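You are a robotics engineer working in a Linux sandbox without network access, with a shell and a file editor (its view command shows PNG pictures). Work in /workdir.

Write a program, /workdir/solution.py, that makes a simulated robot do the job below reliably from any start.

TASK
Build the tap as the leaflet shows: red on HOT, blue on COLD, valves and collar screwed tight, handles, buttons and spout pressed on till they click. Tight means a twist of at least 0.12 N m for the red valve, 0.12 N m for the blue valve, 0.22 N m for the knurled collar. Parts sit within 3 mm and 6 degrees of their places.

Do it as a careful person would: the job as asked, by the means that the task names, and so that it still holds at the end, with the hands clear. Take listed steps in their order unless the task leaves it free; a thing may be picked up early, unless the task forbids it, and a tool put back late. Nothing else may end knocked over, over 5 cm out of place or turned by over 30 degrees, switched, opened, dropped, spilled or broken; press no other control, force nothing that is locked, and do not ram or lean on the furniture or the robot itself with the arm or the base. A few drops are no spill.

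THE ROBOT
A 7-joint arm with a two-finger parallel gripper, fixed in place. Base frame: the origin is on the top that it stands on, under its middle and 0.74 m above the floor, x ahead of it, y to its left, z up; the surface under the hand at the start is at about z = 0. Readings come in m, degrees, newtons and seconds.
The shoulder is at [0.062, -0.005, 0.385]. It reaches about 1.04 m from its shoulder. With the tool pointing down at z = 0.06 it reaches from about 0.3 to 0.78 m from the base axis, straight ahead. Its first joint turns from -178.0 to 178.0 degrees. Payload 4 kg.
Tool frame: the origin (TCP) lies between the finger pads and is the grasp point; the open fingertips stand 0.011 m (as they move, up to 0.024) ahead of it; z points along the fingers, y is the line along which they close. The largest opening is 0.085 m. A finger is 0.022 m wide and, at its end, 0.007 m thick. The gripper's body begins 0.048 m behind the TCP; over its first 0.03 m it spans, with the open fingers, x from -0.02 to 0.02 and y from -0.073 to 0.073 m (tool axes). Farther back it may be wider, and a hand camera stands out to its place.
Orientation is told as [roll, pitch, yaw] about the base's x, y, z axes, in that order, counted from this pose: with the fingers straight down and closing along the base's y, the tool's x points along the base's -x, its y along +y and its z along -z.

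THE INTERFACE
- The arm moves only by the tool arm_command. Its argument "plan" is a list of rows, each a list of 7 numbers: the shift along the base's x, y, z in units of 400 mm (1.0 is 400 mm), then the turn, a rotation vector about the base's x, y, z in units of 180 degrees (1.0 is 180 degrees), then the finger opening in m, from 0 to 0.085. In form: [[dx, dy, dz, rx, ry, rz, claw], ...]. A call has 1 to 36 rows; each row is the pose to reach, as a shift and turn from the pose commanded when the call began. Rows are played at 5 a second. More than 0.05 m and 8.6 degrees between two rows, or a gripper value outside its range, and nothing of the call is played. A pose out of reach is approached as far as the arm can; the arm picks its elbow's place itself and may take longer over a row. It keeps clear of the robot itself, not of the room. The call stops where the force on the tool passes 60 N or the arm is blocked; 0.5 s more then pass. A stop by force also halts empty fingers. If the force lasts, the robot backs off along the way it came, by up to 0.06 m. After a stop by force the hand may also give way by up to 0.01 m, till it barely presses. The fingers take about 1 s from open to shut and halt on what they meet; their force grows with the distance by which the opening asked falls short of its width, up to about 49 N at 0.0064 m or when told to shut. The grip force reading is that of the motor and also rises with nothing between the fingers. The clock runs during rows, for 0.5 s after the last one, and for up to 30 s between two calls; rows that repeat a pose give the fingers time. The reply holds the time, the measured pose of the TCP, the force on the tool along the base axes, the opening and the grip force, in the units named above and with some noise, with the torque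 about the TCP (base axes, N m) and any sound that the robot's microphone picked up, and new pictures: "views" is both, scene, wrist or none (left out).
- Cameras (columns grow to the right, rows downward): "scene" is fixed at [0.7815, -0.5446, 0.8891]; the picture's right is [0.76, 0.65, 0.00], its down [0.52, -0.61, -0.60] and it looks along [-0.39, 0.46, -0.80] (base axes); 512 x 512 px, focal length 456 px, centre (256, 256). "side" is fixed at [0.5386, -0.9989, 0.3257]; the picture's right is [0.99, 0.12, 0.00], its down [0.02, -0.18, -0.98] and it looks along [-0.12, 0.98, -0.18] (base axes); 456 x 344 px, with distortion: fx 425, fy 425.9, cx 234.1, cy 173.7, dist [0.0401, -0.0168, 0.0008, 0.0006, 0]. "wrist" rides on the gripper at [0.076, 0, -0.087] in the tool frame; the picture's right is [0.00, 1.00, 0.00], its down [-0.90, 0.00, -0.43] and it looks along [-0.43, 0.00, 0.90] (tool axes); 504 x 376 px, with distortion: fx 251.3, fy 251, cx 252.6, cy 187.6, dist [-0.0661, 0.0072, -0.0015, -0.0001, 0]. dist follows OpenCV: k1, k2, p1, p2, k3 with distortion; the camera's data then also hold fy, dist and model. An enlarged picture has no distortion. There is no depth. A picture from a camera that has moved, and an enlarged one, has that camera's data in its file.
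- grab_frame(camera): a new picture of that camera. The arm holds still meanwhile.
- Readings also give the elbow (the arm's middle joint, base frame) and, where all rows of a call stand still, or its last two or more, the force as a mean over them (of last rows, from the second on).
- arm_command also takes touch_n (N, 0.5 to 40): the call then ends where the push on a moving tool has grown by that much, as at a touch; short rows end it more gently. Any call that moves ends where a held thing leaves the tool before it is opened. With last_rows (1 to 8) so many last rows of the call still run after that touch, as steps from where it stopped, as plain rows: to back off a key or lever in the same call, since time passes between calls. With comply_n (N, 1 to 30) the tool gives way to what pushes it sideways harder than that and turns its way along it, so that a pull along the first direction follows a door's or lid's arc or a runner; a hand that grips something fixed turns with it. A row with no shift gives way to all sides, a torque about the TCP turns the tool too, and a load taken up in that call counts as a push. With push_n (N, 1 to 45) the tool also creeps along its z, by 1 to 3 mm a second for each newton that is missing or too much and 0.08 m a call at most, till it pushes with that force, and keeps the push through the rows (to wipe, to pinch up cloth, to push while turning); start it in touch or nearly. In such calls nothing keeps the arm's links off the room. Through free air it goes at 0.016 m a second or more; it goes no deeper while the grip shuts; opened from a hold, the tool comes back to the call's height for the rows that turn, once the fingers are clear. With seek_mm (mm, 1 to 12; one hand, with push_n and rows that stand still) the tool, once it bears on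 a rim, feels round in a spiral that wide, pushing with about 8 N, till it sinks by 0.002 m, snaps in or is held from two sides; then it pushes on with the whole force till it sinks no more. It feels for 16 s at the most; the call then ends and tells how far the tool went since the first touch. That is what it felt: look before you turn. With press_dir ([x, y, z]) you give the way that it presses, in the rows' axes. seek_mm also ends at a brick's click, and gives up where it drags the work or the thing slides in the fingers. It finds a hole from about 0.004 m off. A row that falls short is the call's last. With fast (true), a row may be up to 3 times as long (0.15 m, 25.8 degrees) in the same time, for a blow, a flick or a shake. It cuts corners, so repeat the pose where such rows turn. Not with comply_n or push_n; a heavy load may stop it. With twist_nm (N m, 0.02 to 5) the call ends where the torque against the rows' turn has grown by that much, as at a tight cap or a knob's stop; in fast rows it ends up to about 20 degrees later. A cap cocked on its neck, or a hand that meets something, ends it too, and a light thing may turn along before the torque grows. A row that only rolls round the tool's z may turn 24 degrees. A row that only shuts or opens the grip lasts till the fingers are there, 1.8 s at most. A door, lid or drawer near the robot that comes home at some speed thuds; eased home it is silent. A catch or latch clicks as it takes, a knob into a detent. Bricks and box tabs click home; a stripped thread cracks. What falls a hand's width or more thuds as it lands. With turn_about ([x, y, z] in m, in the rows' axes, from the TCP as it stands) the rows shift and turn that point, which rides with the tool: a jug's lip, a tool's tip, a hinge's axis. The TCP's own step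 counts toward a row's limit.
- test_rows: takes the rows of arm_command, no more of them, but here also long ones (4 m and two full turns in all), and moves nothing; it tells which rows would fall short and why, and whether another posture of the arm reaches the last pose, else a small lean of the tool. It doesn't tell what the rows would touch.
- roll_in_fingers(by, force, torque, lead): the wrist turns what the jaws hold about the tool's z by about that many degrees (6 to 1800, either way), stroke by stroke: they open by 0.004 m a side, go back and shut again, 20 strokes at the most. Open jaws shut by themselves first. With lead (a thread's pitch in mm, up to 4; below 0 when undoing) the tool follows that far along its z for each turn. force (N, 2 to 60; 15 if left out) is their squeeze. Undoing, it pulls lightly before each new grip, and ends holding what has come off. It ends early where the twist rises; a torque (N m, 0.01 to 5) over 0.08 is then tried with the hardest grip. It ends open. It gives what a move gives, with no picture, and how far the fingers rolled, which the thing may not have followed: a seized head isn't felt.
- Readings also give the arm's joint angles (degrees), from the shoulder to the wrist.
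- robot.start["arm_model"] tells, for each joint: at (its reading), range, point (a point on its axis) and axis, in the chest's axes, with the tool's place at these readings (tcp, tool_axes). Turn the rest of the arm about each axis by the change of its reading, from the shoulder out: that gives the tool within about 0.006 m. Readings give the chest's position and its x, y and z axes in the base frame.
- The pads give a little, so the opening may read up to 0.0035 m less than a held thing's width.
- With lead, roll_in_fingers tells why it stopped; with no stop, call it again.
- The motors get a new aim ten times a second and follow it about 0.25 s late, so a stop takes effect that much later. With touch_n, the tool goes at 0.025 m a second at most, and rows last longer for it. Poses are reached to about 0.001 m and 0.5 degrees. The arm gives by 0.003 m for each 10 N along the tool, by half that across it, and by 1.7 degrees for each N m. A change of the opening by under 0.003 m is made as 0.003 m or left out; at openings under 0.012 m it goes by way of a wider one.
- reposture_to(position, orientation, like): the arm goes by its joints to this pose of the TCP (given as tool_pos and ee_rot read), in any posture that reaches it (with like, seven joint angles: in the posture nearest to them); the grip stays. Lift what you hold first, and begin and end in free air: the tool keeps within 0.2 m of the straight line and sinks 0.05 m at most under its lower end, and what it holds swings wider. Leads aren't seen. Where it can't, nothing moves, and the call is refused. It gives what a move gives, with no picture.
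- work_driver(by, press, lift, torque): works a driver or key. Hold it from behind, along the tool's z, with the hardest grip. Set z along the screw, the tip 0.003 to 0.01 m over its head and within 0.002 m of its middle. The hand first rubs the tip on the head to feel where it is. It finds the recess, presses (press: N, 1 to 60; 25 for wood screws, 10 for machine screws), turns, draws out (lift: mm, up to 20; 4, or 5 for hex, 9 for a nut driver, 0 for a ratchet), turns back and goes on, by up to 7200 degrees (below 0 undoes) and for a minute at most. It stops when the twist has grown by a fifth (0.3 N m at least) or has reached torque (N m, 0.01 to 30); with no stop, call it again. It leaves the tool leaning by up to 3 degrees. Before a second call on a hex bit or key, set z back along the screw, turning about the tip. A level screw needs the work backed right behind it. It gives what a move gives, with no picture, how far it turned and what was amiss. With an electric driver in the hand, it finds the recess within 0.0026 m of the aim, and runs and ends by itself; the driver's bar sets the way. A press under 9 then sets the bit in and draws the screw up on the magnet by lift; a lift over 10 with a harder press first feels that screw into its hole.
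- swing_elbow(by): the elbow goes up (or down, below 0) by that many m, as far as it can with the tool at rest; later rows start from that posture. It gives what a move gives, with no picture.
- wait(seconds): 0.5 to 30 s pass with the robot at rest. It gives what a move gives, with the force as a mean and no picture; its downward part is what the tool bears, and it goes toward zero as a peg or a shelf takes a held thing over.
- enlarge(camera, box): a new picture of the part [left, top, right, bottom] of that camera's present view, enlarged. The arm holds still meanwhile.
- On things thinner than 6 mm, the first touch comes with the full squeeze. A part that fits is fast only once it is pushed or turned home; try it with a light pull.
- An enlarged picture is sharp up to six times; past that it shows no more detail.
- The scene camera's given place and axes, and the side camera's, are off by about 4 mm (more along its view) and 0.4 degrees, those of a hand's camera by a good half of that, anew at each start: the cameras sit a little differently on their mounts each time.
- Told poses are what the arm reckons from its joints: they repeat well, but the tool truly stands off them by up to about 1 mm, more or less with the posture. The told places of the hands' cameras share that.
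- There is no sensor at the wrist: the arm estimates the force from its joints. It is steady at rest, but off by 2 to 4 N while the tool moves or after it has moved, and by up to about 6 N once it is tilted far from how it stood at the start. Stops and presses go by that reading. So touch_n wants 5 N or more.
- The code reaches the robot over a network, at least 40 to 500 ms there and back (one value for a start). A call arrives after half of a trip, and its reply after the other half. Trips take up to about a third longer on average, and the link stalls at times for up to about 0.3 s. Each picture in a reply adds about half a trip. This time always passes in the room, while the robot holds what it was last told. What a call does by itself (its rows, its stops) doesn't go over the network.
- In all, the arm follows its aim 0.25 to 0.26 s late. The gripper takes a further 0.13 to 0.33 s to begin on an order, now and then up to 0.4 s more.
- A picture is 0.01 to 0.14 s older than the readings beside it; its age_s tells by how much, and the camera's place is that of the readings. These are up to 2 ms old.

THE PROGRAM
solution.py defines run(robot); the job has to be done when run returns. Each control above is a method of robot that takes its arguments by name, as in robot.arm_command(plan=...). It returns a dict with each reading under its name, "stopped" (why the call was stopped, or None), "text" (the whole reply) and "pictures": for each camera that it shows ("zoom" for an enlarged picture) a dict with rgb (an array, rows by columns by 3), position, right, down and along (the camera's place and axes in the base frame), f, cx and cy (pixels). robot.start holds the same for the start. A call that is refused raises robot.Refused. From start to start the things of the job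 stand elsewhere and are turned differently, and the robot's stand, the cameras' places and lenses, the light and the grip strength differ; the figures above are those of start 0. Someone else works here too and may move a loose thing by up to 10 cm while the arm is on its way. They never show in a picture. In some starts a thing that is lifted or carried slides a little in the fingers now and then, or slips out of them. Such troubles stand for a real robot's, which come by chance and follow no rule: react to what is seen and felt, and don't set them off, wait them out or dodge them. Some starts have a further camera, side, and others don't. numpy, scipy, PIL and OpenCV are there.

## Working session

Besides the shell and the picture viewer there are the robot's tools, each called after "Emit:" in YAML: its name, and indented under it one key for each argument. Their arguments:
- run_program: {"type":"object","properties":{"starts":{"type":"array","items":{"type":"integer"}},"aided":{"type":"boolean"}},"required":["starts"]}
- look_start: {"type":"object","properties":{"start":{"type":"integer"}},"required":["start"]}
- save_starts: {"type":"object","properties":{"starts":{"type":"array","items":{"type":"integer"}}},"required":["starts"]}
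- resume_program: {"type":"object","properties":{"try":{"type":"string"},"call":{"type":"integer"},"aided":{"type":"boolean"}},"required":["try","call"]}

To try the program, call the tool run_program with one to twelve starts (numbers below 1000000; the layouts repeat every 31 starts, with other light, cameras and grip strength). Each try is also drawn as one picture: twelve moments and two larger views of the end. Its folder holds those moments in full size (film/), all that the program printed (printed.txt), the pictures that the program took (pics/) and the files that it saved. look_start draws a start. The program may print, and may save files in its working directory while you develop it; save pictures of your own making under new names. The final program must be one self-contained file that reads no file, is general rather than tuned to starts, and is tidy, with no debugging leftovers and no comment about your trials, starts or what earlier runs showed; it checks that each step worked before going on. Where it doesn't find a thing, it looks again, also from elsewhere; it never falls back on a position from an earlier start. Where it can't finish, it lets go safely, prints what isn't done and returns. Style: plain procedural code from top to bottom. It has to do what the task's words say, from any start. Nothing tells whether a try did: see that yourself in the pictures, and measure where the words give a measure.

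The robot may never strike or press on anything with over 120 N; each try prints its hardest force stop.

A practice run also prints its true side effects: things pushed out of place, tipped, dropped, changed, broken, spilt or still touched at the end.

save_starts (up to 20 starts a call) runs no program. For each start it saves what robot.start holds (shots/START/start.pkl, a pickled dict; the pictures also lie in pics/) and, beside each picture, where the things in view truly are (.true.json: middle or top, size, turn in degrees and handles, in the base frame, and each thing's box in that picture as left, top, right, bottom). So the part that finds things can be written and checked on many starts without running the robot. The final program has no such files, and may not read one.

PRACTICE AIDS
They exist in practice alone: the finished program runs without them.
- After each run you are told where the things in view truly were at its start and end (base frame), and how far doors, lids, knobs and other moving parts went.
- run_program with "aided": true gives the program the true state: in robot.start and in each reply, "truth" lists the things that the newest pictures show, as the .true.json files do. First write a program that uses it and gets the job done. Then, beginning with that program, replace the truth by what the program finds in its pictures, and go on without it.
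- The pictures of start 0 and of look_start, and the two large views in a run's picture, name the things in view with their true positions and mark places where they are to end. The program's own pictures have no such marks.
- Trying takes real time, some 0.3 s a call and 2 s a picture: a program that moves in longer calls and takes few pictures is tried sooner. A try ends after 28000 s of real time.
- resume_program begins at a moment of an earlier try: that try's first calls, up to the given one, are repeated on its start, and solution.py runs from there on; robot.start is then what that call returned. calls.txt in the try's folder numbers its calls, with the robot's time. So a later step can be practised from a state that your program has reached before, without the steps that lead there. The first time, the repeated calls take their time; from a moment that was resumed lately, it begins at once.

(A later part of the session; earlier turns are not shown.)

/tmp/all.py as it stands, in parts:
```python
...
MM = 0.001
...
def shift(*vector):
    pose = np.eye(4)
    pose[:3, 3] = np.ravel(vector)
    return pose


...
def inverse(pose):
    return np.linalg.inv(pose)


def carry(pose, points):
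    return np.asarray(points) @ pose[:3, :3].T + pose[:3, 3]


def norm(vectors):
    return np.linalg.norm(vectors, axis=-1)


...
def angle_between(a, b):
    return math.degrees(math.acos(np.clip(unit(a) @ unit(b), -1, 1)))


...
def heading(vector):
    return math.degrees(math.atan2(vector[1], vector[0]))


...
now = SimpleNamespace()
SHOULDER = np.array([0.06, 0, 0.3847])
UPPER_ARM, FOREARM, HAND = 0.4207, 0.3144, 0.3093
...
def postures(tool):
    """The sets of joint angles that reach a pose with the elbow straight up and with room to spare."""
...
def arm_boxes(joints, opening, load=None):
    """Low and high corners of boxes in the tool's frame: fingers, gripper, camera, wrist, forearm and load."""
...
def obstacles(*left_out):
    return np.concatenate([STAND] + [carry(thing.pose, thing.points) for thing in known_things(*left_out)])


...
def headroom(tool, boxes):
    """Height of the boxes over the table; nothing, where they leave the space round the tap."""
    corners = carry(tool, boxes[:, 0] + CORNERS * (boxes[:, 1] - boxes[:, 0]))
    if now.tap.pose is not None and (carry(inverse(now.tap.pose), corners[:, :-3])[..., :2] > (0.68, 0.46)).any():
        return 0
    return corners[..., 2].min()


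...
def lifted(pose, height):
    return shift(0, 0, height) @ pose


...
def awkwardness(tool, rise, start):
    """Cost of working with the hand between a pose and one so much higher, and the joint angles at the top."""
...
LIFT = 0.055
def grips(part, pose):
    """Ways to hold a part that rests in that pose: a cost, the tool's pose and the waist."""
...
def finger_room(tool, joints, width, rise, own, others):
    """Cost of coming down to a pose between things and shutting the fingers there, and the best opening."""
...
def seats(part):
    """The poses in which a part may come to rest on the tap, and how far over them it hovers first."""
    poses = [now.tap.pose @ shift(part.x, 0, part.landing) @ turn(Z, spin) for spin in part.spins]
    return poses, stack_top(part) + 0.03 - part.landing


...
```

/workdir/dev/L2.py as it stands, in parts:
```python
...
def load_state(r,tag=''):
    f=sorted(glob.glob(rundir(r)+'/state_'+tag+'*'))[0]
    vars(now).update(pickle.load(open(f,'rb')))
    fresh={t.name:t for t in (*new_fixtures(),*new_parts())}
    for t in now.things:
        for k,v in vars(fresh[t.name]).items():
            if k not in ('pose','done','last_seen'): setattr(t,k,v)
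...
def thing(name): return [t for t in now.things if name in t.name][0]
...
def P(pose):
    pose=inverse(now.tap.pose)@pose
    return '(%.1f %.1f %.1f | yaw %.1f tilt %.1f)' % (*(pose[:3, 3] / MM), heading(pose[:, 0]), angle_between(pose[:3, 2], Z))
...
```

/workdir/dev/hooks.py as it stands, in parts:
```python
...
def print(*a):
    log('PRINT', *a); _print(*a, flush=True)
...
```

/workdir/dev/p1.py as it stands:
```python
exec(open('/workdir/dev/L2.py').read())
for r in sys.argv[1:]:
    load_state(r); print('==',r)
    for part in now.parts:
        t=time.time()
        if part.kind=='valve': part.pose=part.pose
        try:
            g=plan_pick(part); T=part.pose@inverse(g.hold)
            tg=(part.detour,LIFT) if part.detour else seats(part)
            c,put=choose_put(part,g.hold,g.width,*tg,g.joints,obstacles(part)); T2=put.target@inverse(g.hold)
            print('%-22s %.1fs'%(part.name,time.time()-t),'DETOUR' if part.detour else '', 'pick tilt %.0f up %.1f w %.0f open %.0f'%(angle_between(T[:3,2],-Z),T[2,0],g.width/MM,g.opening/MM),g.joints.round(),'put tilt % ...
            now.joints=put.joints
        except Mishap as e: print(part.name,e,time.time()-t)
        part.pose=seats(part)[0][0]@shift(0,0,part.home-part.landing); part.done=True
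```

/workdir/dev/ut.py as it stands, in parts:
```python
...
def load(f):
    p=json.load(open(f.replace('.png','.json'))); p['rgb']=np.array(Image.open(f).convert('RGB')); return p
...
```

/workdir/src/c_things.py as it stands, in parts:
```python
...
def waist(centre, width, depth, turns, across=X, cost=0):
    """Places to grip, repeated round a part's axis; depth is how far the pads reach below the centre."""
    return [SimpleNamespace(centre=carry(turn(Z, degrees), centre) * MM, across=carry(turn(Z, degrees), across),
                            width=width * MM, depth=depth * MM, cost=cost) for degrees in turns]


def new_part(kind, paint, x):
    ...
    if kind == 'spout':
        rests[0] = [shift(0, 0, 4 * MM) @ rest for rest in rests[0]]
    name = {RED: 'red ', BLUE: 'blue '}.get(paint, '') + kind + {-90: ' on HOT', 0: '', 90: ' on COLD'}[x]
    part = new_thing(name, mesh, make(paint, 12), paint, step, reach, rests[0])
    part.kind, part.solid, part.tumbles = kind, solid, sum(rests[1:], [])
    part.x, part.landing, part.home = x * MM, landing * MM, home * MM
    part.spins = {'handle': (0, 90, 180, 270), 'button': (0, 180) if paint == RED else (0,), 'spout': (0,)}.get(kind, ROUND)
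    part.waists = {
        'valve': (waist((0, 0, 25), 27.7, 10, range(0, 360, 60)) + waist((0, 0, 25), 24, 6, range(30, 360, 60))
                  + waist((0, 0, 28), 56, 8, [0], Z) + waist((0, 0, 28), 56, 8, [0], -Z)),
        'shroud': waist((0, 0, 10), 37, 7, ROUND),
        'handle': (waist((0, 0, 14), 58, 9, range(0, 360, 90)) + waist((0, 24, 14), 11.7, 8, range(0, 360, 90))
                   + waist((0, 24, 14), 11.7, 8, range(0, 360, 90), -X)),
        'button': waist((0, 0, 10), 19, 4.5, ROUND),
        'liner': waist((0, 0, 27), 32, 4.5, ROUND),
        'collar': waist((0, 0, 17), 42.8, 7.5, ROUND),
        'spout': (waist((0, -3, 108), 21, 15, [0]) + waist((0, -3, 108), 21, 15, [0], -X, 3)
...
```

```bash
cd /workdir && cat > dev/p3.py <<'EOF'
exec(open('/workdir/dev/L2.py').read())
r=sys.argv[1]; load_state(r); part=thing(sys.argv[2])
others=obstacles(part); own=carry(part.pose,part.points)
on_tap,rise=seats(part)
def which(tool,boxes,pts):
    local=carry(inverse(tool),pts); out=[]
    for i,(lo,hi) in enumerate(boxes):
        d=norm(np.maximum(np.maximum(lo-local,local-hi),0)); j=d.argmin()
        if d[j]<0.006: out.append((i,round(d[j]/MM,1),np.round(carry(inverse(now.tap.pose),pts[j])/MM).tolist(),np.round(local[j]/MM).tolist()))
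    return out
for extra,tool,place in grips(part,part.pose):
    if extra>place.cost: continue
    cost,joints=awkwardness(tool,LIFT,now.joints)
    hold=inverse(tool)@part.pose
    tilt=angle_between(tool[:3,2],-Z)
    puttilt=angle_between((on_tap[0]@inverse(hold))[:3,2],-Z)
    if abs(puttilt-45)>5 or tool[2,0]<0: continue
    print('pick',which(tool,arm_boxes(joints,place.width),others))
    print(hold.round(4))
    for t in on_tap:
        T=t@inverse(hold); c,j=awkwardness(T,rise,joints)
        print(round(heading((inverse(now.tap.pose)@T)[:,2])),'%.1f'%c,None if j is None else (j.round(),which(T,arm_boxes(j,place.width),others)))
EOF
python dev/p3.py 015_start2 'red valve'; python dev/p3.py 015_start2 'blue valve' | head -3
```

```text
pick [(5, np.float64(4.0), [-122.0, -208.0, 21.0], [-20.0, -47.0, -11.0])]
[[-0.      0.7071 -0.7072  0.0137]
 [ 1.     -0.      0.     -0.    ]
 [-0.     -0.7072 -0.7071  0.0338]
 [ 0.      0.      0.      1.    ]]
-90 inf None
-75 inf None
-60 inf None
-45 inf None
-30 inf None
-15 inf None
0 inf None
15 2.9 (array([-47.,  48.,   0., 133., -75.,  45.,   2.]), [(0, np.float64(0.0), [-100.0, 14.0, 69.0], [8.0, 16.0, 20.0]), (1, np.float64(5.1), [-100.0, 14.0, 69.0], [8.0, 16.0, 20.0]), (3, np.float64(0.0), [-96.0, -17.0, 70.0], [10.0, -15.0, 16.0]), (4, np.float64(5.2), [-90.0, -17.0, 70.0], [6.0, -17.0, 20.0]), (8, np.float64(0.0), [-261.0, -44.0, 104.0], [104.0, 2.0, -125.0]), (9, np.float64(0.0), [-262.0, -34.0, 138.0], [79.0, 12.0, -149.0])])
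30 2.7 (array([-43.,  49.,   0., 123., -56.,  49., -10.]), [(0, np.float64(0.0), [-105.0, 11.0, 69.0], [9.0, 17.0, 19.0]), (1, np.float64(4.3), [-105.0, 11.0, 69.0], [9.0, 17.0, 19.0]), (3, np.float64(0.0), [-90.0, -18.0, 69.0], [10.0, -15.0, 18.0]), (4, np.float64(4.7), [-84.0, -17.0, 70.0], [6.0, -18.0, 21.0]), (9, np.float64(0.0), [-262.0, -40.0, 134.0], [78.0, 51.0, -141.0])])
45 2.7 (array([-38.,  51.,   0., 113., -42.,  56., -16.]), [(0, np.float64(0.0), [-107.0, 5.0, 69.0], [10.0, 16.0, 18.0]), (1, np.float64(5.0), [-105.0, 11.0, 70.0], [5.0, 18.0, 21.0]), (3, np.float64(0.0), [-84.0, -18.0, 69.0], [10.0, -16.0, 18.0]), (4, np.float64(4.5), [-84.0, -18.0, 69.0], [10.0, -16.0, 18.0])])
60 2.7 (array([-33.,  53.,   0., 104., -32.,  64., -17.]), [(0, np.float64(0.0), [-108.0, 0.0, 69.0], [11.0, 16.0, 18.0]), (1, np.float64(4.9), [-108.0, 0.0, 69.0], [11.0, 16.0, 18.0]), (3, np.float64(0.0), [-80.0, -14.0, 69.0], [9.0, -16.0, 19.0]), (4, np.float64(5.1), [-80.0, -14.0, 69.0], [9.0, -16.0, 19.0])])
75 2.8 (array([-27.,  55.,   0.,  96., -25.,  71., -16.]), [(0, np.float64(0.0), [-108.0, 0.0, 69.0], [7.0, 18.0, 21.0]), (1, np.float64(4.4), [-108.0, 0.0, 70.0], [6.0, 17.0, 20.0]), (3, np.float64(0.0), [-75.0, -11.0, 69.0], [9.0, -17.0, 19.0]), (4, np.float64(4.2), [-75.0, -11.0, 69.0], [9.0, -17.0, 19.0])])
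90 2.8 (array([-21.,  57.,   0.,  89., -18.,  76., -13.]), [(0, np.float64(0.0), [-108.0, 0.0, 70.0], [3.0, 18.0, 23.0]), (1, np.float64(5.1), [-106.0, -5.0, 70.0], [7.0, 16.0, 19.0]), (3, np.float64(0.0), [-75.0, -11.0, 70.0], [11.0, -15.0, 16.0]), (4, np.float64(5.1), [-74.0, -5.0, 70.0], [7.0, -16.0, 19.0])])
105 2.9 (array([-15.,  59.,   0.,  85., -11.,  81.,  -9.]), [(0, np.float64(0.0), [-105.0, -11.0, 69.0], [9.0, 17.0, 19.0]), (1, np.float64(4.2), [-105.0, -11.0, 69.0], [9.0, 17.0, 19.0]), (3, np.float64(0.0), [-74.0, -5.0, 70.0], [10.0, -14.0, 17.0]), (4, np.float64(4.4), [-72.0, 0.0, 70.0], [6.0, -17.0, 20.0])])
120 2.9 (array([-9., 60.,  0., 82., -5., 83., -4.]), [(0, np.float64(0.0), [-105.0, -11.0, 69.0], [5.0, 18.0, 23.0]), (1, np.float64(5.1), [-100.0, -14.0, 69.0], [9.0, 16.0, 19.0]), (3, np.float64(0.0), [-74.0, 5.0, 70.0], [6.0, -17.0, 21.0]), (4, np.float64(4.9), [-72.0, -0.0, 69.0], [11.0, -16.0, 18.0])])
135 2.9 (array([-2., 60.,  0., 81.,  1., 84.,  1.]), [(0, np.float64(0.0), [-100.0, -14.0, 69.0], [6.0, 17.0, 22.0]), (1, np.float64(4.5), [-96.0, -18.0, 69.0], [10.0, 16.0, 18.0]), (3, np.float64(0.0), [-78.0, 9.0, 70.0], [5.0, -14.0, 22.0]), (4, np.float64(5.0), [-75.0, 11.0, 70.0], [5.0, -18.0, 21.0])])
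150 2.9 (array([ 4., 59.,  0., 83.,  8., 82.,  7.]), [(0, np.float64(0.0), [-96.0, -18.0, 69.0], [7.0, 18.0, 21.0]), (1, np.float64(4.7), [-96.0, -17.0, 70.0], [6.0, 18.0, 21.0]), (3, np.float64(0.0), [-80.0, 14.0, 69.0], [5.0, -17.0, 23.0]), (4, np.float64(4.3), [-75.0, 11.0, 69.0], [9.0, -17.0, 19.0])])
165 2.8 (array([10., 58.,  0., 87., 14., 79., 12.]), [(0, np.float64(0.0), [-90.0, -18.0, 69.0], [7.0, 17.0, 21.0]), (1, np.float64(5.2), [-90.0, -17.0, 70.0], [6.0, 17.0, 20.0]), (3, np.float64(0.0), [-85.0, 14.0, 70.0], [4.0, -15.0, 23.0]), (4, np.float64(5.1), [-80.0, 14.0, 69.0], [8.0, -16.0, 20.0])])
180 2.8 (array([16., 56.,  0., 92., 21., 74., 15.]), [(0, np.float64(0.0), [-90.0, -17.0, 70.0], [3.0, 17.0, 23.0]), (1, np.float64(4.3), [-84.0, -17.0, 70.0], [7.0, 17.0, 19.0]), (3, np.float64(0.0), [-90.0, 17.0, 70.0], [3.0, -17.0, 23.0]), (4, np.float64(4.3), [-84.0, 17.0, 70.0], [7.0, -17.0, 19.0])])
-165 2.7 (array([ 22.,  54.,   0., 100.,  28.,  67.,  17.]), [(0, np.float64(0.0), [-84.0, -17.0, 70.0], [4.0, 18.0, 23.0]), (1, np.float64(5.1), [-80.0, -14.0, 69.0], [8.0, 16.0, 20.0]), (3, np.float64(0.0), [-90.0, 18.0, 69.0], [7.0, -17.0, 21.0]), (4, np.float64(5.2), [-90.0, 17.0, 70.0], [6.0, -17.0, 20.0])])
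-150 2.7 (array([ 27.,  52.,   0., 108.,  37.,  60.,  17.]), [(0, np.float64(0.0), [-80.0, -14.0, 69.0], [5.0, 17.0, 23.0]), (1, np.float64(4.3), [-75.0, -11.0, 69.0], [9.0, 17.0, 19.0]), (3, np.float64(0.0), [-95.0, 14.0, 70.0], [5.0, -14.0, 21.0]), (4, np.float64(4.7), [-96.0, 17.0, 70.0], [6.0, -18.0, 21.0])])
-135 2.6 (array([ 33.,  50.,   0., 117.,  48.,  53.,  14.]), [(0, np.float64(0.0), [-78.0, -9.0, 70.0], [5.0, 14.0, 22.0]), (1, np.float64(5.0), [-75.0, -11.0, 70.0], [5.0, 18.0, 21.0]), (3, np.float64(0.0), [-100.0, 14.0, 69.0], [6.0, -17.0, 22.0]), (4, np.float64(4.5), [-96.0, 18.0, 69.0], [10.0, -16.0, 18.0])])
-120 2.6 (array([ 37.,  48.,   0., 127.,  64.,  47.,   5.]), [(0, np.float64(0.0), [-74.0, -5.0, 70.0], [6.0, 17.0, 21.0]), (1, np.float64(4.9), [-72.0, -0.0, 69.0], [11.0, 16.0, 18.0]), (3, np.float64(0.0), [-105.0, 11.0, 69.0], [5.0, -18.0, 23.0]), (4, np.float64(5.1), [-100.0, 14.0, 69.0], [9.0, -16.0, 19.0])])
-105 2.6 (array([ 40.,  48.,   0., 138.,  86.,  44.,  -9.]), [(0, np.float64(0.0), [-75.0, -0.0, 70.0], [6.0, 14.0, 21.0]), (1, np.float64(4.4), [-72.0, 0.0, 70.0], [6.0, 17.0, 20.0]), (3, np.float64(0.0), [-106.0, 5.0, 70.0], [4.0, -17.0, 23.0]), (4, np.float64(4.2), [-105.0, 11.0, 69.0], [9.0, -17.0, 19.0])])
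pick [(6, np.float64(0.0), [-16.0, -12.0, 53.0], [-20.0, -67.0, -54.0]), (7, np.float64(0.0), [-96.0, -18.0, 69.0], [-59.0, -33.0, -117.0])]
[[ 0.      0.6977 -0.7163  0.014 ]
 [ 1.     -0.      0.     -0.    ]
```

```bash
cd /workdir && python - <<'EOF'
import re
s=open('src/c_things.py').read()
s=s.replace("waist((0, 0, 25), 27.7, 10, range(0, 360, 60)) + waist((0, 0, 25), 24, 6, range(30, 360, 60))","waist((0, 0, 33), 27.7, 10, range(0, 360, 60)) + waist((0, 0, 33), 24, 10, range(30, 360, 60))")
open('src/c_things.py','w').write(s)
EOF
python dev/p1.py 015_start0 015_start1 015_start2 015_start3 2>&1 | grep -E "==|valve|spout"
```

```text
== 015_start0
red valve on HOT       8.4s DETOUR pick tilt 17 up -0.3 w 56 open 66 [-11.  43.   0. 133. -66.  18.  15.] put tilt 17 up -0.3 open 72 cost 0.7 [-58.  55.   0.  86. -20.  49. -20.]
blue valve on COLD     9.6s DETOUR pick tilt 15 up -0.3 w 56 open 72 [ 46.  47.   0. 113.  11.  35.  15.] put tilt 15 up -0.3 open 72 cost 0.9 [-39.  53.   0.  92.  23.  40.  62.]
spout                  0.2s  pick tilt 15 up -0.3 w 21 open 37 [ 30.  34.   0. 112.   5.  49.  11.] put tilt 18 up -0.3 open 37 cost 0.6 [ 1. 37.  0. 88. 14. 68. 38.]
== 015_start1
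red valve on HOT there is no room to grip it 6.0596020221710205
blue valve on COLD     8.8s DETOUR pick tilt 0 up -0.0 w 56 open 72 [29. 50.  0. 99.  0. 31. 62.] put tilt 0 up -0.0 open 72 cost 0.7 [109.  50.   0.  98.  -0.  32. 132.]
spout                  0.2s  pick tilt 15 up -0.3 w 21 open 37 [ 79.  37.   0. 105.   4.  53.   8.] put tilt 17 up -0.3 open 37 cost 0.6 [50. 39.  0. 84. 12. 70. 35.]
== 015_start2
red valve on HOT       0.8s  pick tilt 30 up 0.5 w 28 open 44 [-38.  50.   0. 116.  65. -21. -26.] put tilt 60 up -0.9 open 44 cost 4.8 [32. 61.  0. 99. 37. 75. 14.]
blue valve on COLD     8.8s DETOUR pick tilt 1 up -0.0 w 28 open 44 [ -3.  48.   0. 103.  -2.  30.  28.] put tilt 1 up -0.0 open 44 cost 0.5 [-62.  52.   0.  91.  -0.  38.  85.]
spout there is no room to grip it 4.8203513622283936
== 015_start3
red valve on HOT       0.5s  pick tilt 30 up -0.5 w 28 open 44 [-11.  84.   0.  20.  12. 103.  24.] put tilt 60 up 0.9 open 44 cost 8.2 [-30.  61.   0. 102. 127. -70. -16.]
blue valve on COLD     9.2s DETOUR pick tilt 2 up -0.0 w 56 open 72 [ 12.  42.   0. 131. -11.   6. 145.] put tilt 2 up -0.0 open 72 cost 0.4 [-33.  51.   0.  96.  -2.  32. 122.]
spout                  1.4s  pick tilt 45 up -0.7 w 21 open 37 [ 45.  46.   0. 140.  63.  42.  -5.] put tilt 47 up -0.7 open 37 cost 3.2 [41. 49.  0. 89. 44. 73. 39.]
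```

```bash
cd /workdir && ls shots; python - <<'EOF'
import json,glob
for s in range(16):
    f=glob.glob(f'/workdir/shots/{s}/*scene.true.json') or glob.glob(f'/workdir/shots/{s}/**/*scene*.true.json',recursive=True)
    if s==0: print(f, open(f[0]).read()[:1500])
EOF
```

```text
0
1
10
11
12
13
14
15
2
3
4
5
6
7
8
9
['/workdir/shots/0/pics/000_scene.true.json'] {"time_s": 0.0, "things": [{"name": "valve shroud", "centre": [0.418, -0.153, 0.01], "size": [0.037, 0.037, 0.02], "yaw": -159.0, "tilt": 0, "foot_top_z": [0.0, 0.02], "box": [237, 287, 253, 305]}, {"name": "valve shroud", "centre": [0.288, -0.113, 0.01], "size": [0.037, 0.037, 0.02], "yaw": -117.0, "tilt": 0, "foot_top_z": [0.0, 0.02], "box": [207, 247, 223, 264]}, {"name": "white spout liner", "centre": [0.334, -0.201, 0.016], "size": [0.032, 0.032, 0.031], "yaw": -24.0, "tilt": 0, "foot_top_z": [0.0, 0.031], "box": [195, 278, 210, 296]}, {"name": "red valve", "centre": [0.366, 0.033, 0.012], "size": [0.028, 0.024, 0.056], "yaw": -64.0, "tilt": 99, "foot_top_z": [-0.004, 0.029], "box": [268, 229, 291, 241]}, {"name": "red cross handle", "centre": [0.722, -0.199, 0.011], "size": [0.058, 0.058, 0.022], "yaw": 116.0, "tilt": 0, "foot_top_z": [0.0, 0.022], "box": [333, 384, 363, 414]}, {"name": "red index button", "centre": [0.493, 0.077, 0.008], "size": [0.019, 0.019, 0.016], "yaw": -177.0, "tilt": 0, "foot_top_z": [0.0, 0.016], "box": [327, 247, 336, 256]}, {"name": "blue valve", "centre": [0.319, 0.221, 0.012], "size": [0.028, 0.024, 0.056], "yaw": 71.0, "tilt": 90, "foot_top_z": [0.0, 0.024], "box": [300, 179, 316, 192]}, {"name": "blue cross handle", "centre": [0.528, -0.276, 0.011], "size": [0.058, 0.058, 0.022], "yaw": 23.0, "tilt": 0, "foot_top_z": [0.0, 0.022], "box": [232, 352, 260, 379]}, {"name": "blue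 index button", "centre": [0.61, -0.218, 0.008], "size": [0.019, 
```

```bash
cd /workdir && cat > dev/lay.py <<'EOF'
exec(open('/workdir/dev/L2.py').read())
import matplotlib
EOF
python -c "import matplotlib" ; python - <<'EOF'
import json,glob
f='/workdir/shots/0/pics/000_scene.true.json'
for t in json.load(open(f))['things']: print({k:v for k,v in t.items() if k!='box'})
EOF
```

```text
{'name': 'valve shroud', 'centre': [0.418, -0.153, 0.01], 'size': [0.037, 0.037, 0.02], 'yaw': -159.0, 'tilt': 0, 'foot_top_z': [0.0, 0.02]}
{'name': 'valve shroud', 'centre': [0.288, -0.113, 0.01], 'size': [0.037, 0.037, 0.02], 'yaw': -117.0, 'tilt': 0, 'foot_top_z': [0.0, 0.02]}
{'name': 'white spout liner', 'centre': [0.334, -0.201, 0.016], 'size': [0.032, 0.032, 0.031], 'yaw': -24.0, 'tilt': 0, 'foot_top_z': [0.0, 0.031]}
{'name': 'red valve', 'centre': [0.366, 0.033, 0.012], 'size': [0.028, 0.024, 0.056], 'yaw': -64.0, 'tilt': 99, 'foot_top_z': [-0.004, 0.029]}
{'name': 'red cross handle', 'centre': [0.722, -0.199, 0.011], 'size': [0.058, 0.058, 0.022], 'yaw': 116.0, 'tilt': 0, 'foot_top_z': [0.0, 0.022]}
{'name': 'red index button', 'centre': [0.493, 0.077, 0.008], 'size': [0.019, 0.019, 0.016], 'yaw': -177.0, 'tilt': 0, 'foot_top_z': [0.0, 0.016]}
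{'name': 'blue valve', 'centre': [0.319, 0.221, 0.012], 'size': [0.028, 0.024, 0.056], 'yaw': 71.0, 'tilt': 90, 'foot_top_z': [0.0, 0.024]}
{'name': 'blue cross handle', 'centre': [0.528, -0.276, 0.011], 'size': [0.058, 0.058, 0.022], 'yaw': 23.0, 'tilt': 0, 'foot_top_z': [0.0, 0.022]}
{'name': 'blue index button', 'centre': [0.61, -0.218, 0.008], 'size': [0.019, 0.019, 0.016], 'yaw': -176.0, 'tilt': 0, 'foot_top_z': [0.0, 0.016]}
{'name': 'knurled collar', 'centre': [0.63, -0.271, 0.012], 'size': [0.043, 0.043, 0.024], 'yaw': -135.0, 'tilt': 0, 'foot_top_z': [0.0, 0.024]}
{'name': 'swan neck spout', 'centre': [0.323, 0.111, 0.081], 'size': [0.024, 0.126, 0.158], 'yaw': -45.0, 'tilt': 3, 'foot_top_z': [-0.001, 0.163]}
{'name': 'leaflet', 'centre': [0.738, 0.111, 0.133], 'size': [0.42, 0.193, 0.265], 'yaw': -33.0, 'tilt': 0, 'foot_top_z': [0.0, 0.265]}Traceback (most recent call last):
  File "<string>", line 1, in <module>
    import matplotlib
ModuleNotFoundError: No module named 'matplotlib'
```

```bash
cd /workdir && cat > dev/p4.py <<'EOF'
exec(open('/workdir/dev/L2.py').read())
r=sys.argv[1]; load_state(r); part=thing(sys.argv[2])
if part.kind=='spout':
    for p in now.parts[:-1]:
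        p.pose=seats(p)[0][0]@shift(0,0,p.home-p.landing); p.done=True
print(P(part.pose), part.pose[:3,3], 'axis in tap', (inverse(now.tap.pose)@part.pose)[:3,2], 'tap', now.tap.pose[:3,3], heading(now.tap.pose[:,0]))
others=obstacles(part); own=carry(part.pose,part.points)
def which(tool,boxes,pts):
    local=carry(inverse(tool),pts); out=[]
    for i,(lo,hi) in enumerate(boxes):
        d=norm(np.maximum(np.maximum(lo-local,local-hi),0)); j=d.argmin()
        if d[j]<0.003: out.append((i,float(round(d[j]/MM,1)),np.round(carry(inverse(now.tap.pose),pts[j])/MM).astype(int).tolist()))
    return out
n=0
for extra,tool,place in grips(part,part.pose):
    if extra>place.cost: continue
    n+=1
    if n>int(sys.argv[3]): break
    cost,joints=awkwardness(tool,LIFT,now.joints)
    s='w%.0f tilt %.0f camup %.1f awk %.1f '%(place.width/MM,angle_between(tool[:3,2],-Z),tool[2,0],cost)
    if joints is not None:
        shut=arm_boxes(joints,place.width)
        s+='head %.1f '%(headroom(tool,shut)/MM)+str(which(tool,shut,others))
    else:
        wrist = tool[:3, 3] - HAND * tool[:3, 2] - SHOULDER
        s+=' r %.3f'%norm(wrist)
    print(s)
EOF
python dev/p4.py 015_start1 'red valve' 32; python dev/p4.py 015_start2 spout 16
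```

```text
(25.2 73.4 8.2 | yaw -76.6 tilt 82.4) [0.4254 0.3846 0.0083] axis in tap [-0.9642 -0.2301  0.1318] tap [0.3999 0.3114 0.0001] -0.24806834486757384
w28 tilt 0 camup 0.0 awk 0.6 head 2.6 [(0, 0.0, [-9, 48, 20]), (1, 0.0, [-7, 38, 20]), (2, 0.0, [-10, 17, 42]), (6, 0.0, [-16, 12, 64])]
w28 tilt 15 camup 0.3 awk 1.8 head 2.6 [(0, 0.0, [-13, 44, 20]), (1, 0.0, [-11, 38, 20]), (2, 0.0, [-10, 17, 42]), (6, 0.0, [-20, 0, 64])]
w28 tilt 15 camup -0.3 awk 0.7 head 2.6 [(0, 0.0, [-9, 48, 20]), (1, 0.0, [-7, 38, 20]), (2, 0.0, [2, 19, 47]), (6, 0.0, [0, 12, 71])]
w28 tilt 30 camup 0.5 awk 1.7 head 2.6 [(0, 0.0, [-13, 44, 20]), (1, 0.0, [-16, 38, 20]), (2, 0.0, [-10, 17, 42]), (6, 0.0, [-20, 0, 58]), (7, 0.0, [-96, 8, 69])]
w28 tilt 30 camup -0.5 awk 1.3 head 2.6 [(0, 0.0, [-9, 48, 20]), (1, 0.0, [-7, 38, 20]), (2, 0.8, [6, 19, 47]), (6, 0.0, [19, 4, 69])]
w28 tilt 45 camup 0.7 awk 2.8 head 2.6 [(0, 0.0, [-20, 48, 20]), (1, 0.0, [-16, 38, 20]), (2, 0.0, [-10, 17, 42]), (6, 0.0, [-74, -5, 70]), (7, 0.0, [-108, 0, 52])]
w28 tilt 45 camup -0.7 awk 2.3 head 2.6 [(0, 0.0, [-13, 44, 20]), (1, 0.0, [-7, 38, 20]), (6, 0.8, [84, 18, 69]), (8, 0.0, [140, 80, 16])]
w28 tilt 60 camup 0.9 awk 4.4 head 2.6 [(0, 0.0, [-24, 44, 20]), (1, 0.0, [-25, 38, 20]), (2, 0.0, [-33, 22, 20]), (6, 0.0, [-96, -8, 55]), (7, 0.0, [-128, 50, 20]), (10, 0.0, [-264, -47, 119])]
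w28 tilt 0 camup 0.0 awk 1.0 head 2.6 [(3, 0.0, [-9, 48, 20]), (4, 0.0, [-7, 38, 20]), (5, 0.0, [-10, 17, 42]), (6, 0.0, [-16, 12, 64])]
w28 tilt 15 camup 0.3 awk 1.2 head 2.6 [(3, 0.0, [-9, 48, 20]), (4, 0.0, [-7, 38, 20]), (5, 0.0, [2, 19, 47]), (6, 0.0, [0, 12, 71])]
w28 tilt 15 camup -0.3 awk 1.4 head 2.6 [(3, 0.0, [-13, 44, 20]), (4, 0.0, [-11, 38, 20]), (5, 0.0, [-10, 17, 42]), (6, 0.0, [-20, 0, 64])]
w28 tilt 30 camup 0.5 awk 1.9 head 2.6 [(3, 0.0, [-9, 48, 20]), (4, 0.0, [-7, 38, 20]), (5, 0.8, [6, 19, 47]), (6, 0.0, [19, 4, 69])]
w28 tilt 30 camup -0.5 awk 1.7 head 2.6 [(3, 0.0, [-13, 44, 20]), (4, 0.0, [-16, 38, 20]), (5, 0.0, [-10, 17, 42]), (6, 0.0, [-20, 0, 58])]
w28 tilt 45 camup 0.7 awk 2.9 head 2.6 [(3, 0.0, [-13, 44, 20]), (4, 0.0, [-7, 38, 20]), (6, 0.8, [84, 18, 69])]
w28 tilt 45 camup -0.7 awk 2.7 head 2.6 [(3, 0.0, [-20, 48, 20]), (4, 0.0, [-16, 38, 20]), (5, 0.0, [-10, 17, 42]), (6, 0.0, [-74, -5, 70]), (7, 0.0, [-105, 0, 70]), (8, 0.0, [-140, 15, 15])]
w28 tilt 60 camup 0.9 awk inf  r 0.775
w56 tilt 8 camup 0.0 awk 1.3 head -0.6 [(0, 0.0, [-33, 50, 10]), (1, 0.0, [-37, 48, 20])]
w56 tilt 17 camup 0.3 awk 1.6 head -0.6 [(0, 0.0, [-33, 50, 15]), (1, 0.0, [-39, 50, 20])]
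w56 tilt 17 camup -0.3 awk 1.3 head -0.6 [(0, 0.0, [-33, 50, 10]), (1, 0.0, [-37, 48, 20])]
w56 tilt 31 camup 0.5 awk 2.3 head -0.6 [(0, 0.0, [-33, 50, 20]), (1, 2.9, [-39, 50, 20])]
w56 tilt 31 camup -0.5 awk 1.6 head -0.6 [(0, 0.0, [-33, 50, 20]), (1, 0.0, [-37, 48, 20]), (6, 0.0, [-15, 5, 81]), (7, 0.0, [-10, -13, 81]), (8, 0.0, [10, -13, 75])]
w56 tilt 45 camup 0.7 awk 3.3 head -0.6 [(0, 0.0, [-33, 50, 20]), (10, 0.0, [-86, 309, 207])]
w56 tilt 45 camup -0.7 awk 2.7 head -0.6 [(0, 0.0, [-33, 50, 20]), (1, 0.0, [-37, 48, 20]), (2, 2.9, [-13, 14, 47]), (5, 0.0, [57, 50, 20]), (6, 0.0, [-20, 0, 58]), (7, 0.0, [-15, -5, 81]), (8, 0.0, [27, -50, 20])]
w56 tilt 60 camup 0.9 awk inf  r 0.745
w56 tilt 8 camup 0.0 awk 0.3 head -0.6 [(3, 0.0, [-33, 50, 10]), (4, 0.0, [-37, 48, 20])]
w56 tilt 17 camup 0.3 awk 0.7 head -0.6 [(3, 0.0, [-33, 50, 10]), (4, 0.0, [-37, 48, 20])]
w56 tilt 17 camup -0.3 awk 0.4 head -0.6 [(3, 0.0, [-33, 50, 15]), (4, 0.0, [-39, 50, 20])]
w56 tilt 31 camup 0.5 awk 1.6 head -0.6 [(3, 0.0, [-33, 50, 20]), (4, 0.0, [-37, 48, 20]), (6, 0.0, [-15, 5, 81]), (7, 0.0, [-10, -13, 81])]
w56 tilt 31 camup -0.5 awk 1.0 head -0.6 [(3, 0.0, [-33, 50, 20]), (4, 2.9, [-39, 50, 20])]
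w56 tilt 45 camup 0.7 awk 2.8 head -0.6 [(2, 0.0, [57, 50, 20]), (3, 0.0, [-33, 50, 20]), (4, 0.0, [-37, 48, 20]), (5, 2.9, [-13, 14, 47]), (6, 0.0, [-20, 0, 58]), (7, 0.0, [-15, -5, 81])]
w56 tilt 45 camup -0.7 awk 2.1 head -0.6 [(3, 0.0, [-33, 50, 20]), (8, 0.0, [-51, 201, 16]), (9, 0.0, [-42, 242, 88]), (10, 0.0, [-86, 309, 207])]
w56 tilt 60 camup 0.9 awk 4.4 head -0.6 [(0, 0.0, [33, 50, 20]), (1, 0.4, [45, 50, 20]), (2, 0.0, [34, 44, 20]), (3, 0.0, [-33, 50, 20]), (4, 0.0, [-37, 48, 20]), (5, 0.0, [-45, 9, 38]), (6, 0.0, [-56, 5, 42]), (7, 0.0, [-21, -50, 20])]
(-253.5 52.6 0.8 | yaw -0.3 tilt 2.9) [ 0.2351 -0.0992 -0.0008] axis in tap [ 0.0046 -0.0509  0.9987] tap [ 0.4523  0.0416 -0.0012] 44.67413963508918
w21 tilt 0 camup 0.0 awk inf  r 0.214
w21 tilt 15 camup 0.3 awk inf  r 0.292
w21 tilt 15 camup -0.3 awk inf  r 0.136
w21 tilt 30 camup 0.5 awk inf  r 0.367
w21 tilt 30 camup -0.5 awk inf  r 0.070
w21 tilt 45 camup 0.7 awk inf  r 0.436
w21 tilt 45 camup -0.7 awk inf  r 0.080
w21 tilt 60 camup 0.9 awk inf  r 0.493
w21 tilt 0 camup 0.0 awk inf  r 0.214
w21 tilt 15 camup 0.3 awk inf  r 0.136
w21 tilt 15 camup -0.3 awk 0.8 head 91.9 []
w21 tilt 30 camup 0.5 awk inf  r 0.070
w21 tilt 30 camup -0.5 awk 1.3 head 91.9 []
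w21 tilt 45 camup 0.7 awk inf  r 0.080
w21 tilt 45 camup -0.7 awk 2.1 head 91.9 []
w21 tilt 60 camup 0.9 awk inf  r 0.149
```

```bash
cd /workdir && cat > dev/p5.py <<'EOF'
exec(open('/workdir/dev/L2.py').read())
r=sys.argv[1]; load_state(r); part=thing('spout')
for p in now.parts[:-1]:
    p.pose=seats(p)[0][0]@shift(0,0,p.home-p.landing); p.done=True
others=obstacles(part); own=carry(part.pose,part.points)
def which(tool,boxes,pts):
    local=carry(inverse(tool),pts); out=[]
    for i,(lo,hi) in enumerate(boxes):
        d=norm(np.maximum(np.maximum(lo-local,local-hi),0)); j=d.argmin()
        if d[j]<0.004: out.append((i,float(round(d[j]/MM,1)),np.round(carry(inverse(now.tap.pose),pts[j])/MM).astype(int).tolist()))
    return out
on_tap,rise=seats(part)
for extra,tool,place in list(grips(part,part.pose))[:64]:
    if extra>place.cost: continue
    cost,joints=awkwardness(tool,LIFT,now.joints)
    if joints is None: continue
    hold=inverse(tool)@part.pose
    T=on_tap[0]@inverse(hold)
    print('across',place.across,'tilt %.0f camup %.1f'%(angle_between(tool[:3,2],-Z),tool[2,0]),joints.round(),which(tool,arm_boxes(joints,0.037),own),finger_room(tool,joints,place.width,LIFT,own,others),'put',[j.round() for j in postures(T)],[j.round() for j in postures(lifted(T,rise))],awkwardness(T,rise,joints)[0])
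EOF
python dev/p5.py 015_start2;python dev/p5.py 015_start3
```

```text
across [-1.  0.  0.] tilt 15 camup -0.3 [-34.  25.   0. 134.  -5.  36.  -7.] [(6, 0.0, [-256, 12, 151])] (inf, None) put [array([ -1.,  36.,   0., 106., -12.,  47., -36.])] [array([ -1.,  29.,   0., 102., -10.,  58., -38.])] 0.4804803140435101
across [-1.  0.  0.] tilt 30 camup -0.5 [-37.  35.   0. 121.  -5.  53.  -5.] [(6, 0.0, [-263, -1, 143])] (inf, None) put [array([ -7.,  44.,   0.,  94., -18.,  64., -27.]), array([ -7.,  44.,   0.,  94., 162., -64., 153.])] [array([ -7.,  38.,   0.,  91., -17.,  73., -30.]), array([ -7.,  38.,   0.,  91., 163., -73., 150.])] 0.9544717915806422
across [-1.  0.  0.] tilt 45 camup -0.7 [-38.  46.   0. 109.  -6.  69.  -3.] [(6, 0.0, [-262, -20, 145])] (inf, None) put [array([-12.,  54.,   0.,  82., -22.,  81., -22.]), array([-12.,  54.,   0.,  82., 158., -81., 158.])] [array([-12.,  48.,   0.,  81., -22.,  88., -25.]), array([-12.,  48.,   0.,  81., 158., -88., 155.])] 1.8489180688929174
across [1. 0. 0.] tilt 60 camup 0.9 [-27.  58.   0.  95. 165. -85.  -8.] [(6, 0.0, [-265, -34, 135]), (7, 0.0, [-265, -52, 110])] (inf, None) put [array([ -7.,  72.,   0.,  53., -33., 104., 149.]), array([  -7.,   72.,    0.,   53.,  147., -104.,  -31.])] [array([ -7.,  66.,   0.,  54., -33., 109., 145.]), array([  -7.,   66.,    0.,   54.,  147., -109.,  -35.])] 3.3283137489649164
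across [-1.  0.  0.] tilt 15 camup -0.3 [-17.  27.   0. 129. -11.  38. -18.] [(6, 0.0, [-258, 15, 150])] (inf, None) put [array([  7.,  43.,   0.,  90., -12.,  55., -44.])] [array([  7.,  37.,   0.,  86., -11.,  65., -46.])] 0.5541082531252093
across [-1.  0.  0.] tilt 30 camup -0.5 [-22.  37.   0. 117. -14.  55. -12.] [(6, 0.0, [-266, 2, 142])] (inf, None) put [array([  1.,  51.,   0.,  79., -20.,  72., -35.]), array([  1.,  51.,   0.,  79., 160., -72., 145.])] [array([  1.,  45.,   0.,  75., -20.,  80., -38.]), array([  1.,  45.,   0.,  75., 160., -80., 142.])] 1.067515999148859
across [-1.  0.  0.] tilt 45 camup -0.7 [-26.  47.   0. 105. -14.  71.  -9.] [(6, 0.0, [-265, -17, 145])] (inf, None) put [array([ -4.,  61.,   0.,  66., -26.,  88., -32.]), array([ -4.,  61.,   0.,  66., 154., -88., 148.])] [array([ -4.,  55.,   0.,  64., -26.,  95., -35.]), array([ -4.,  55.,   0.,  64., 154., -95., 145.])] 1.989591186338164
```

```bash
cd /workdir && cat dev/e11.py dev/e12.py; cat dev/ex.py
```

```text
def spin(step,n,tag):
    for k in range(n):
        r=S['robot'].arm_command(plan=[[0,0,0,0,0,step/180,S['grip']]],views='none'); S['r']=r
        print(tag,r['ee_rot'][2],r['ft_torque'][2],r['force'][2],r['joint angles'][6])
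def run(robot):
    begin(robot); S['grip']=0.0
    H=np.array([0.3886,-0.0214,0]); M=H+0.09*U+[0.0003,0.0003,0]
    spin(1.5,16,'undo'); spin(-1.5,17,'tighten')
    move(grip=0.06,views='none')
    spin(1.5,4,'free undo'); spin(-1.5,4,'free tighten')
    move(pos()+Z*0.15,down(135),views='none')
    sp=np.array([0.278,-0.137,0.081])+[0.001,-0.001,0]
    ax=Z*math.cos(math.radians(3))-V*math.sin(math.radians(3)); 
    foot=sp*[1,1,0]+0.057*V+Z*0.0048
    h=0.116; off=-0.004*V
    R=down(315,-15)
    r=robot.test_rows(plan=[list((foot+h*ax+off-pos())/0.4)+[0,0,0,0.045]]); print(r)
    r=robot.test_rows(plan=[list((foot+h*ax+off-pos()+Z*0.13)/0.4)+[0,0,0,0.045]]); print(r)
    e=Rot.from_matrix(R@R0.T).as_euler('xyz',degrees=True)
    note(robot.reposture_to(position=list(foot+h*ax+off-R[:,2]*0.12),orientation=list(e),like=[-25,10,0,130,0,50,160]),'rep')
    move(grip=0.045,views='none')
    exact(foot+h*ax+off-R[:,2]*0.05,R); inhand((126,100,378,288))
    exact(foot+h*ax+off,R,step=0.01); inhand((126,100,378,288))
    if np.linalg.norm(pos()-(foot+h*ax+off))>0.003: return
    move(grip=0,views='none'); inhand((126,100,378,288))
    move(pos()+ax*0.06,step=0.01,views='none'); inhand((126,100,378,288))
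    R=down(315,-12); M=M+off
    move(pos()*[1,1,0]+Z*(h+0.16),R,views='none')
    move(M+Z*(h+0.16),R,views='none')
    exact(M+Z*(h+0.105),R); inhand((126,100,378,288)); inhand((200,130,304,208))
    zoom(M+Z*0.15,0.25,'side'); zoom(M+Z*0.10,0.08,'side')
    move(M+Z*(h+0.05),step=0.002,touch_n=6,views='none',tag='spout'); print('bottom',pos()[2]-h); inhand((126,100,378,288))
    for n in (10,15,20,25,30,35,40,45):
        r=push(n,rows=10,press_dir=[0,0,-1]); print('bottom',pos()[2]-h); inhand((126,100,378,288))
        if 'heard' in r['text']: break
    zoom(M+Z*0.15,0.25,'side')
def run(robot):
    begin(robot)
    r=robot.enlarge(camera='wrist',box=[0,0,504,376]); print({k:v for k,v in r.items() if k!='pictures'}); print({k:v for k,v in r['pictures']['zoom'].items() if k!='rgb'}, r['pictures']['zoom']['rgb'].shape)
    r=robot.enlarge(camera='scene',box=[0,0,512,512]); print({k:v for k,v in r['pictures']['zoom'].items() if k!='rgb'}, r['pictures']['zoom']['rgb'].shape)
    r=robot.enlarge(camera='wrist',box=[100.5,50.2,200.5,150.7]); print({k:v for k,v in r['pictures']['zoom'].items() if k!='rgb'}, r['pictures']['zoom']['rgb'].shape)
    r=robot.enlarge(camera='wrist',box=[400,0,504,60]); print({k:v for k,v in r['pictures']['zoom'].items() if k!='rgb'}, r['pictures']['zoom']['rgb'].shape)
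    try:
        r=robot.enlarge(camera='wrist',box=[440,-30,554,60]); print({k:v for k,v in r['pictures']['zoom'].items() if k!='rgb'}, r['pictures']['zoom']['rgb'].shape)
    except robot.Refused as e: print('refused',e)
    def rep(p,R,like):
        e=Rot.from_matrix(R@R0.T).as_euler('xyz',degrees=True)
        try: note(robot.reposture_to(position=list(p),orientation=list(e),like=like),'rep')
        except robot.Refused as e: print('refused',e)
    rep([0.5,-0.06,0.33],down(45),[0,25,0,90,0,65,-135])
    rep([0.5,-0.06,0.33],down(55),[0,25,0,90,0,65,-125])
    rep([0.45,-0.3,0.3],down(55),[-35,25,0,90,0,65,-90])
    rep([0.45,-0.3,0.3],down(180),[-35,25,0,90,0,65,35])
    rep([0.45,-0.3,0.2],down(180),[-35,25,0,90,0,65,35])
    rep([0.45,0.3,0.3],down(180),[35,25,0,90,0,65,-35])
    rep([0.45,0.3,0.3],down(180),[35,25,0,90,170,-65,145])
    rep([0.45,0.3,0.3],down(180),[35,25,0,90,0,65,-35])
    rep([0.45,-0.3,0.2],down(-90,40),[-35,25,0,90,50,65,100])
def tip(w): return 0.011+math.sqrt(0.0575**2-(w/2-0.0066)**2)-0.0448
def T(name,r=None):
    return [t for t in (r or S['robot'].start)['truth'] if name in t['name']]
def inhand(box=(168,190,336,316)):
    r=S['robot'].enlarge(camera='wrist',box=list(box))
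    print('   truth:',[(t['name'],t['centre'],t['yaw'],t['tilt']) for t in r.get('truth',[])])
def exact(p,R,**kw):
    move(p,R,views='none',**kw); 
    for i in range(2):
        if np.linalg.norm(pos()-p)>0.0004: move(p,R,views='none',tag='fix')
C=np.array([0.4506,0.0438,0]); U=rz(45)[:,0]; V=rz(45)[:,1]; Z=np.array([0,0,1.])
def pick(c,yaw,w,tipz):
    R=down(yaw); g=np.array([c[0],c[1],tipz+tip(w)])
    move([*pos()[:2],0.2],views='none',grip=min(0.085,w+0.016))
    move([*c[:2],0.2],R,views='none')
    exact(g+Z*0.04,R)
    exact(g,R,step=0.02)
    move(grip=0.0,views='none'); inhand()
    move(g*[1,1,0]+Z*0.2,views='none')
    return g[2]
def push(n,**kw):
    return note(S['robot'].arm_command(plan=[[0,0,0,0,0,0,S['grip']]]*kw.pop('rows',10),push_n=n,views='none',**kw),'push')
```

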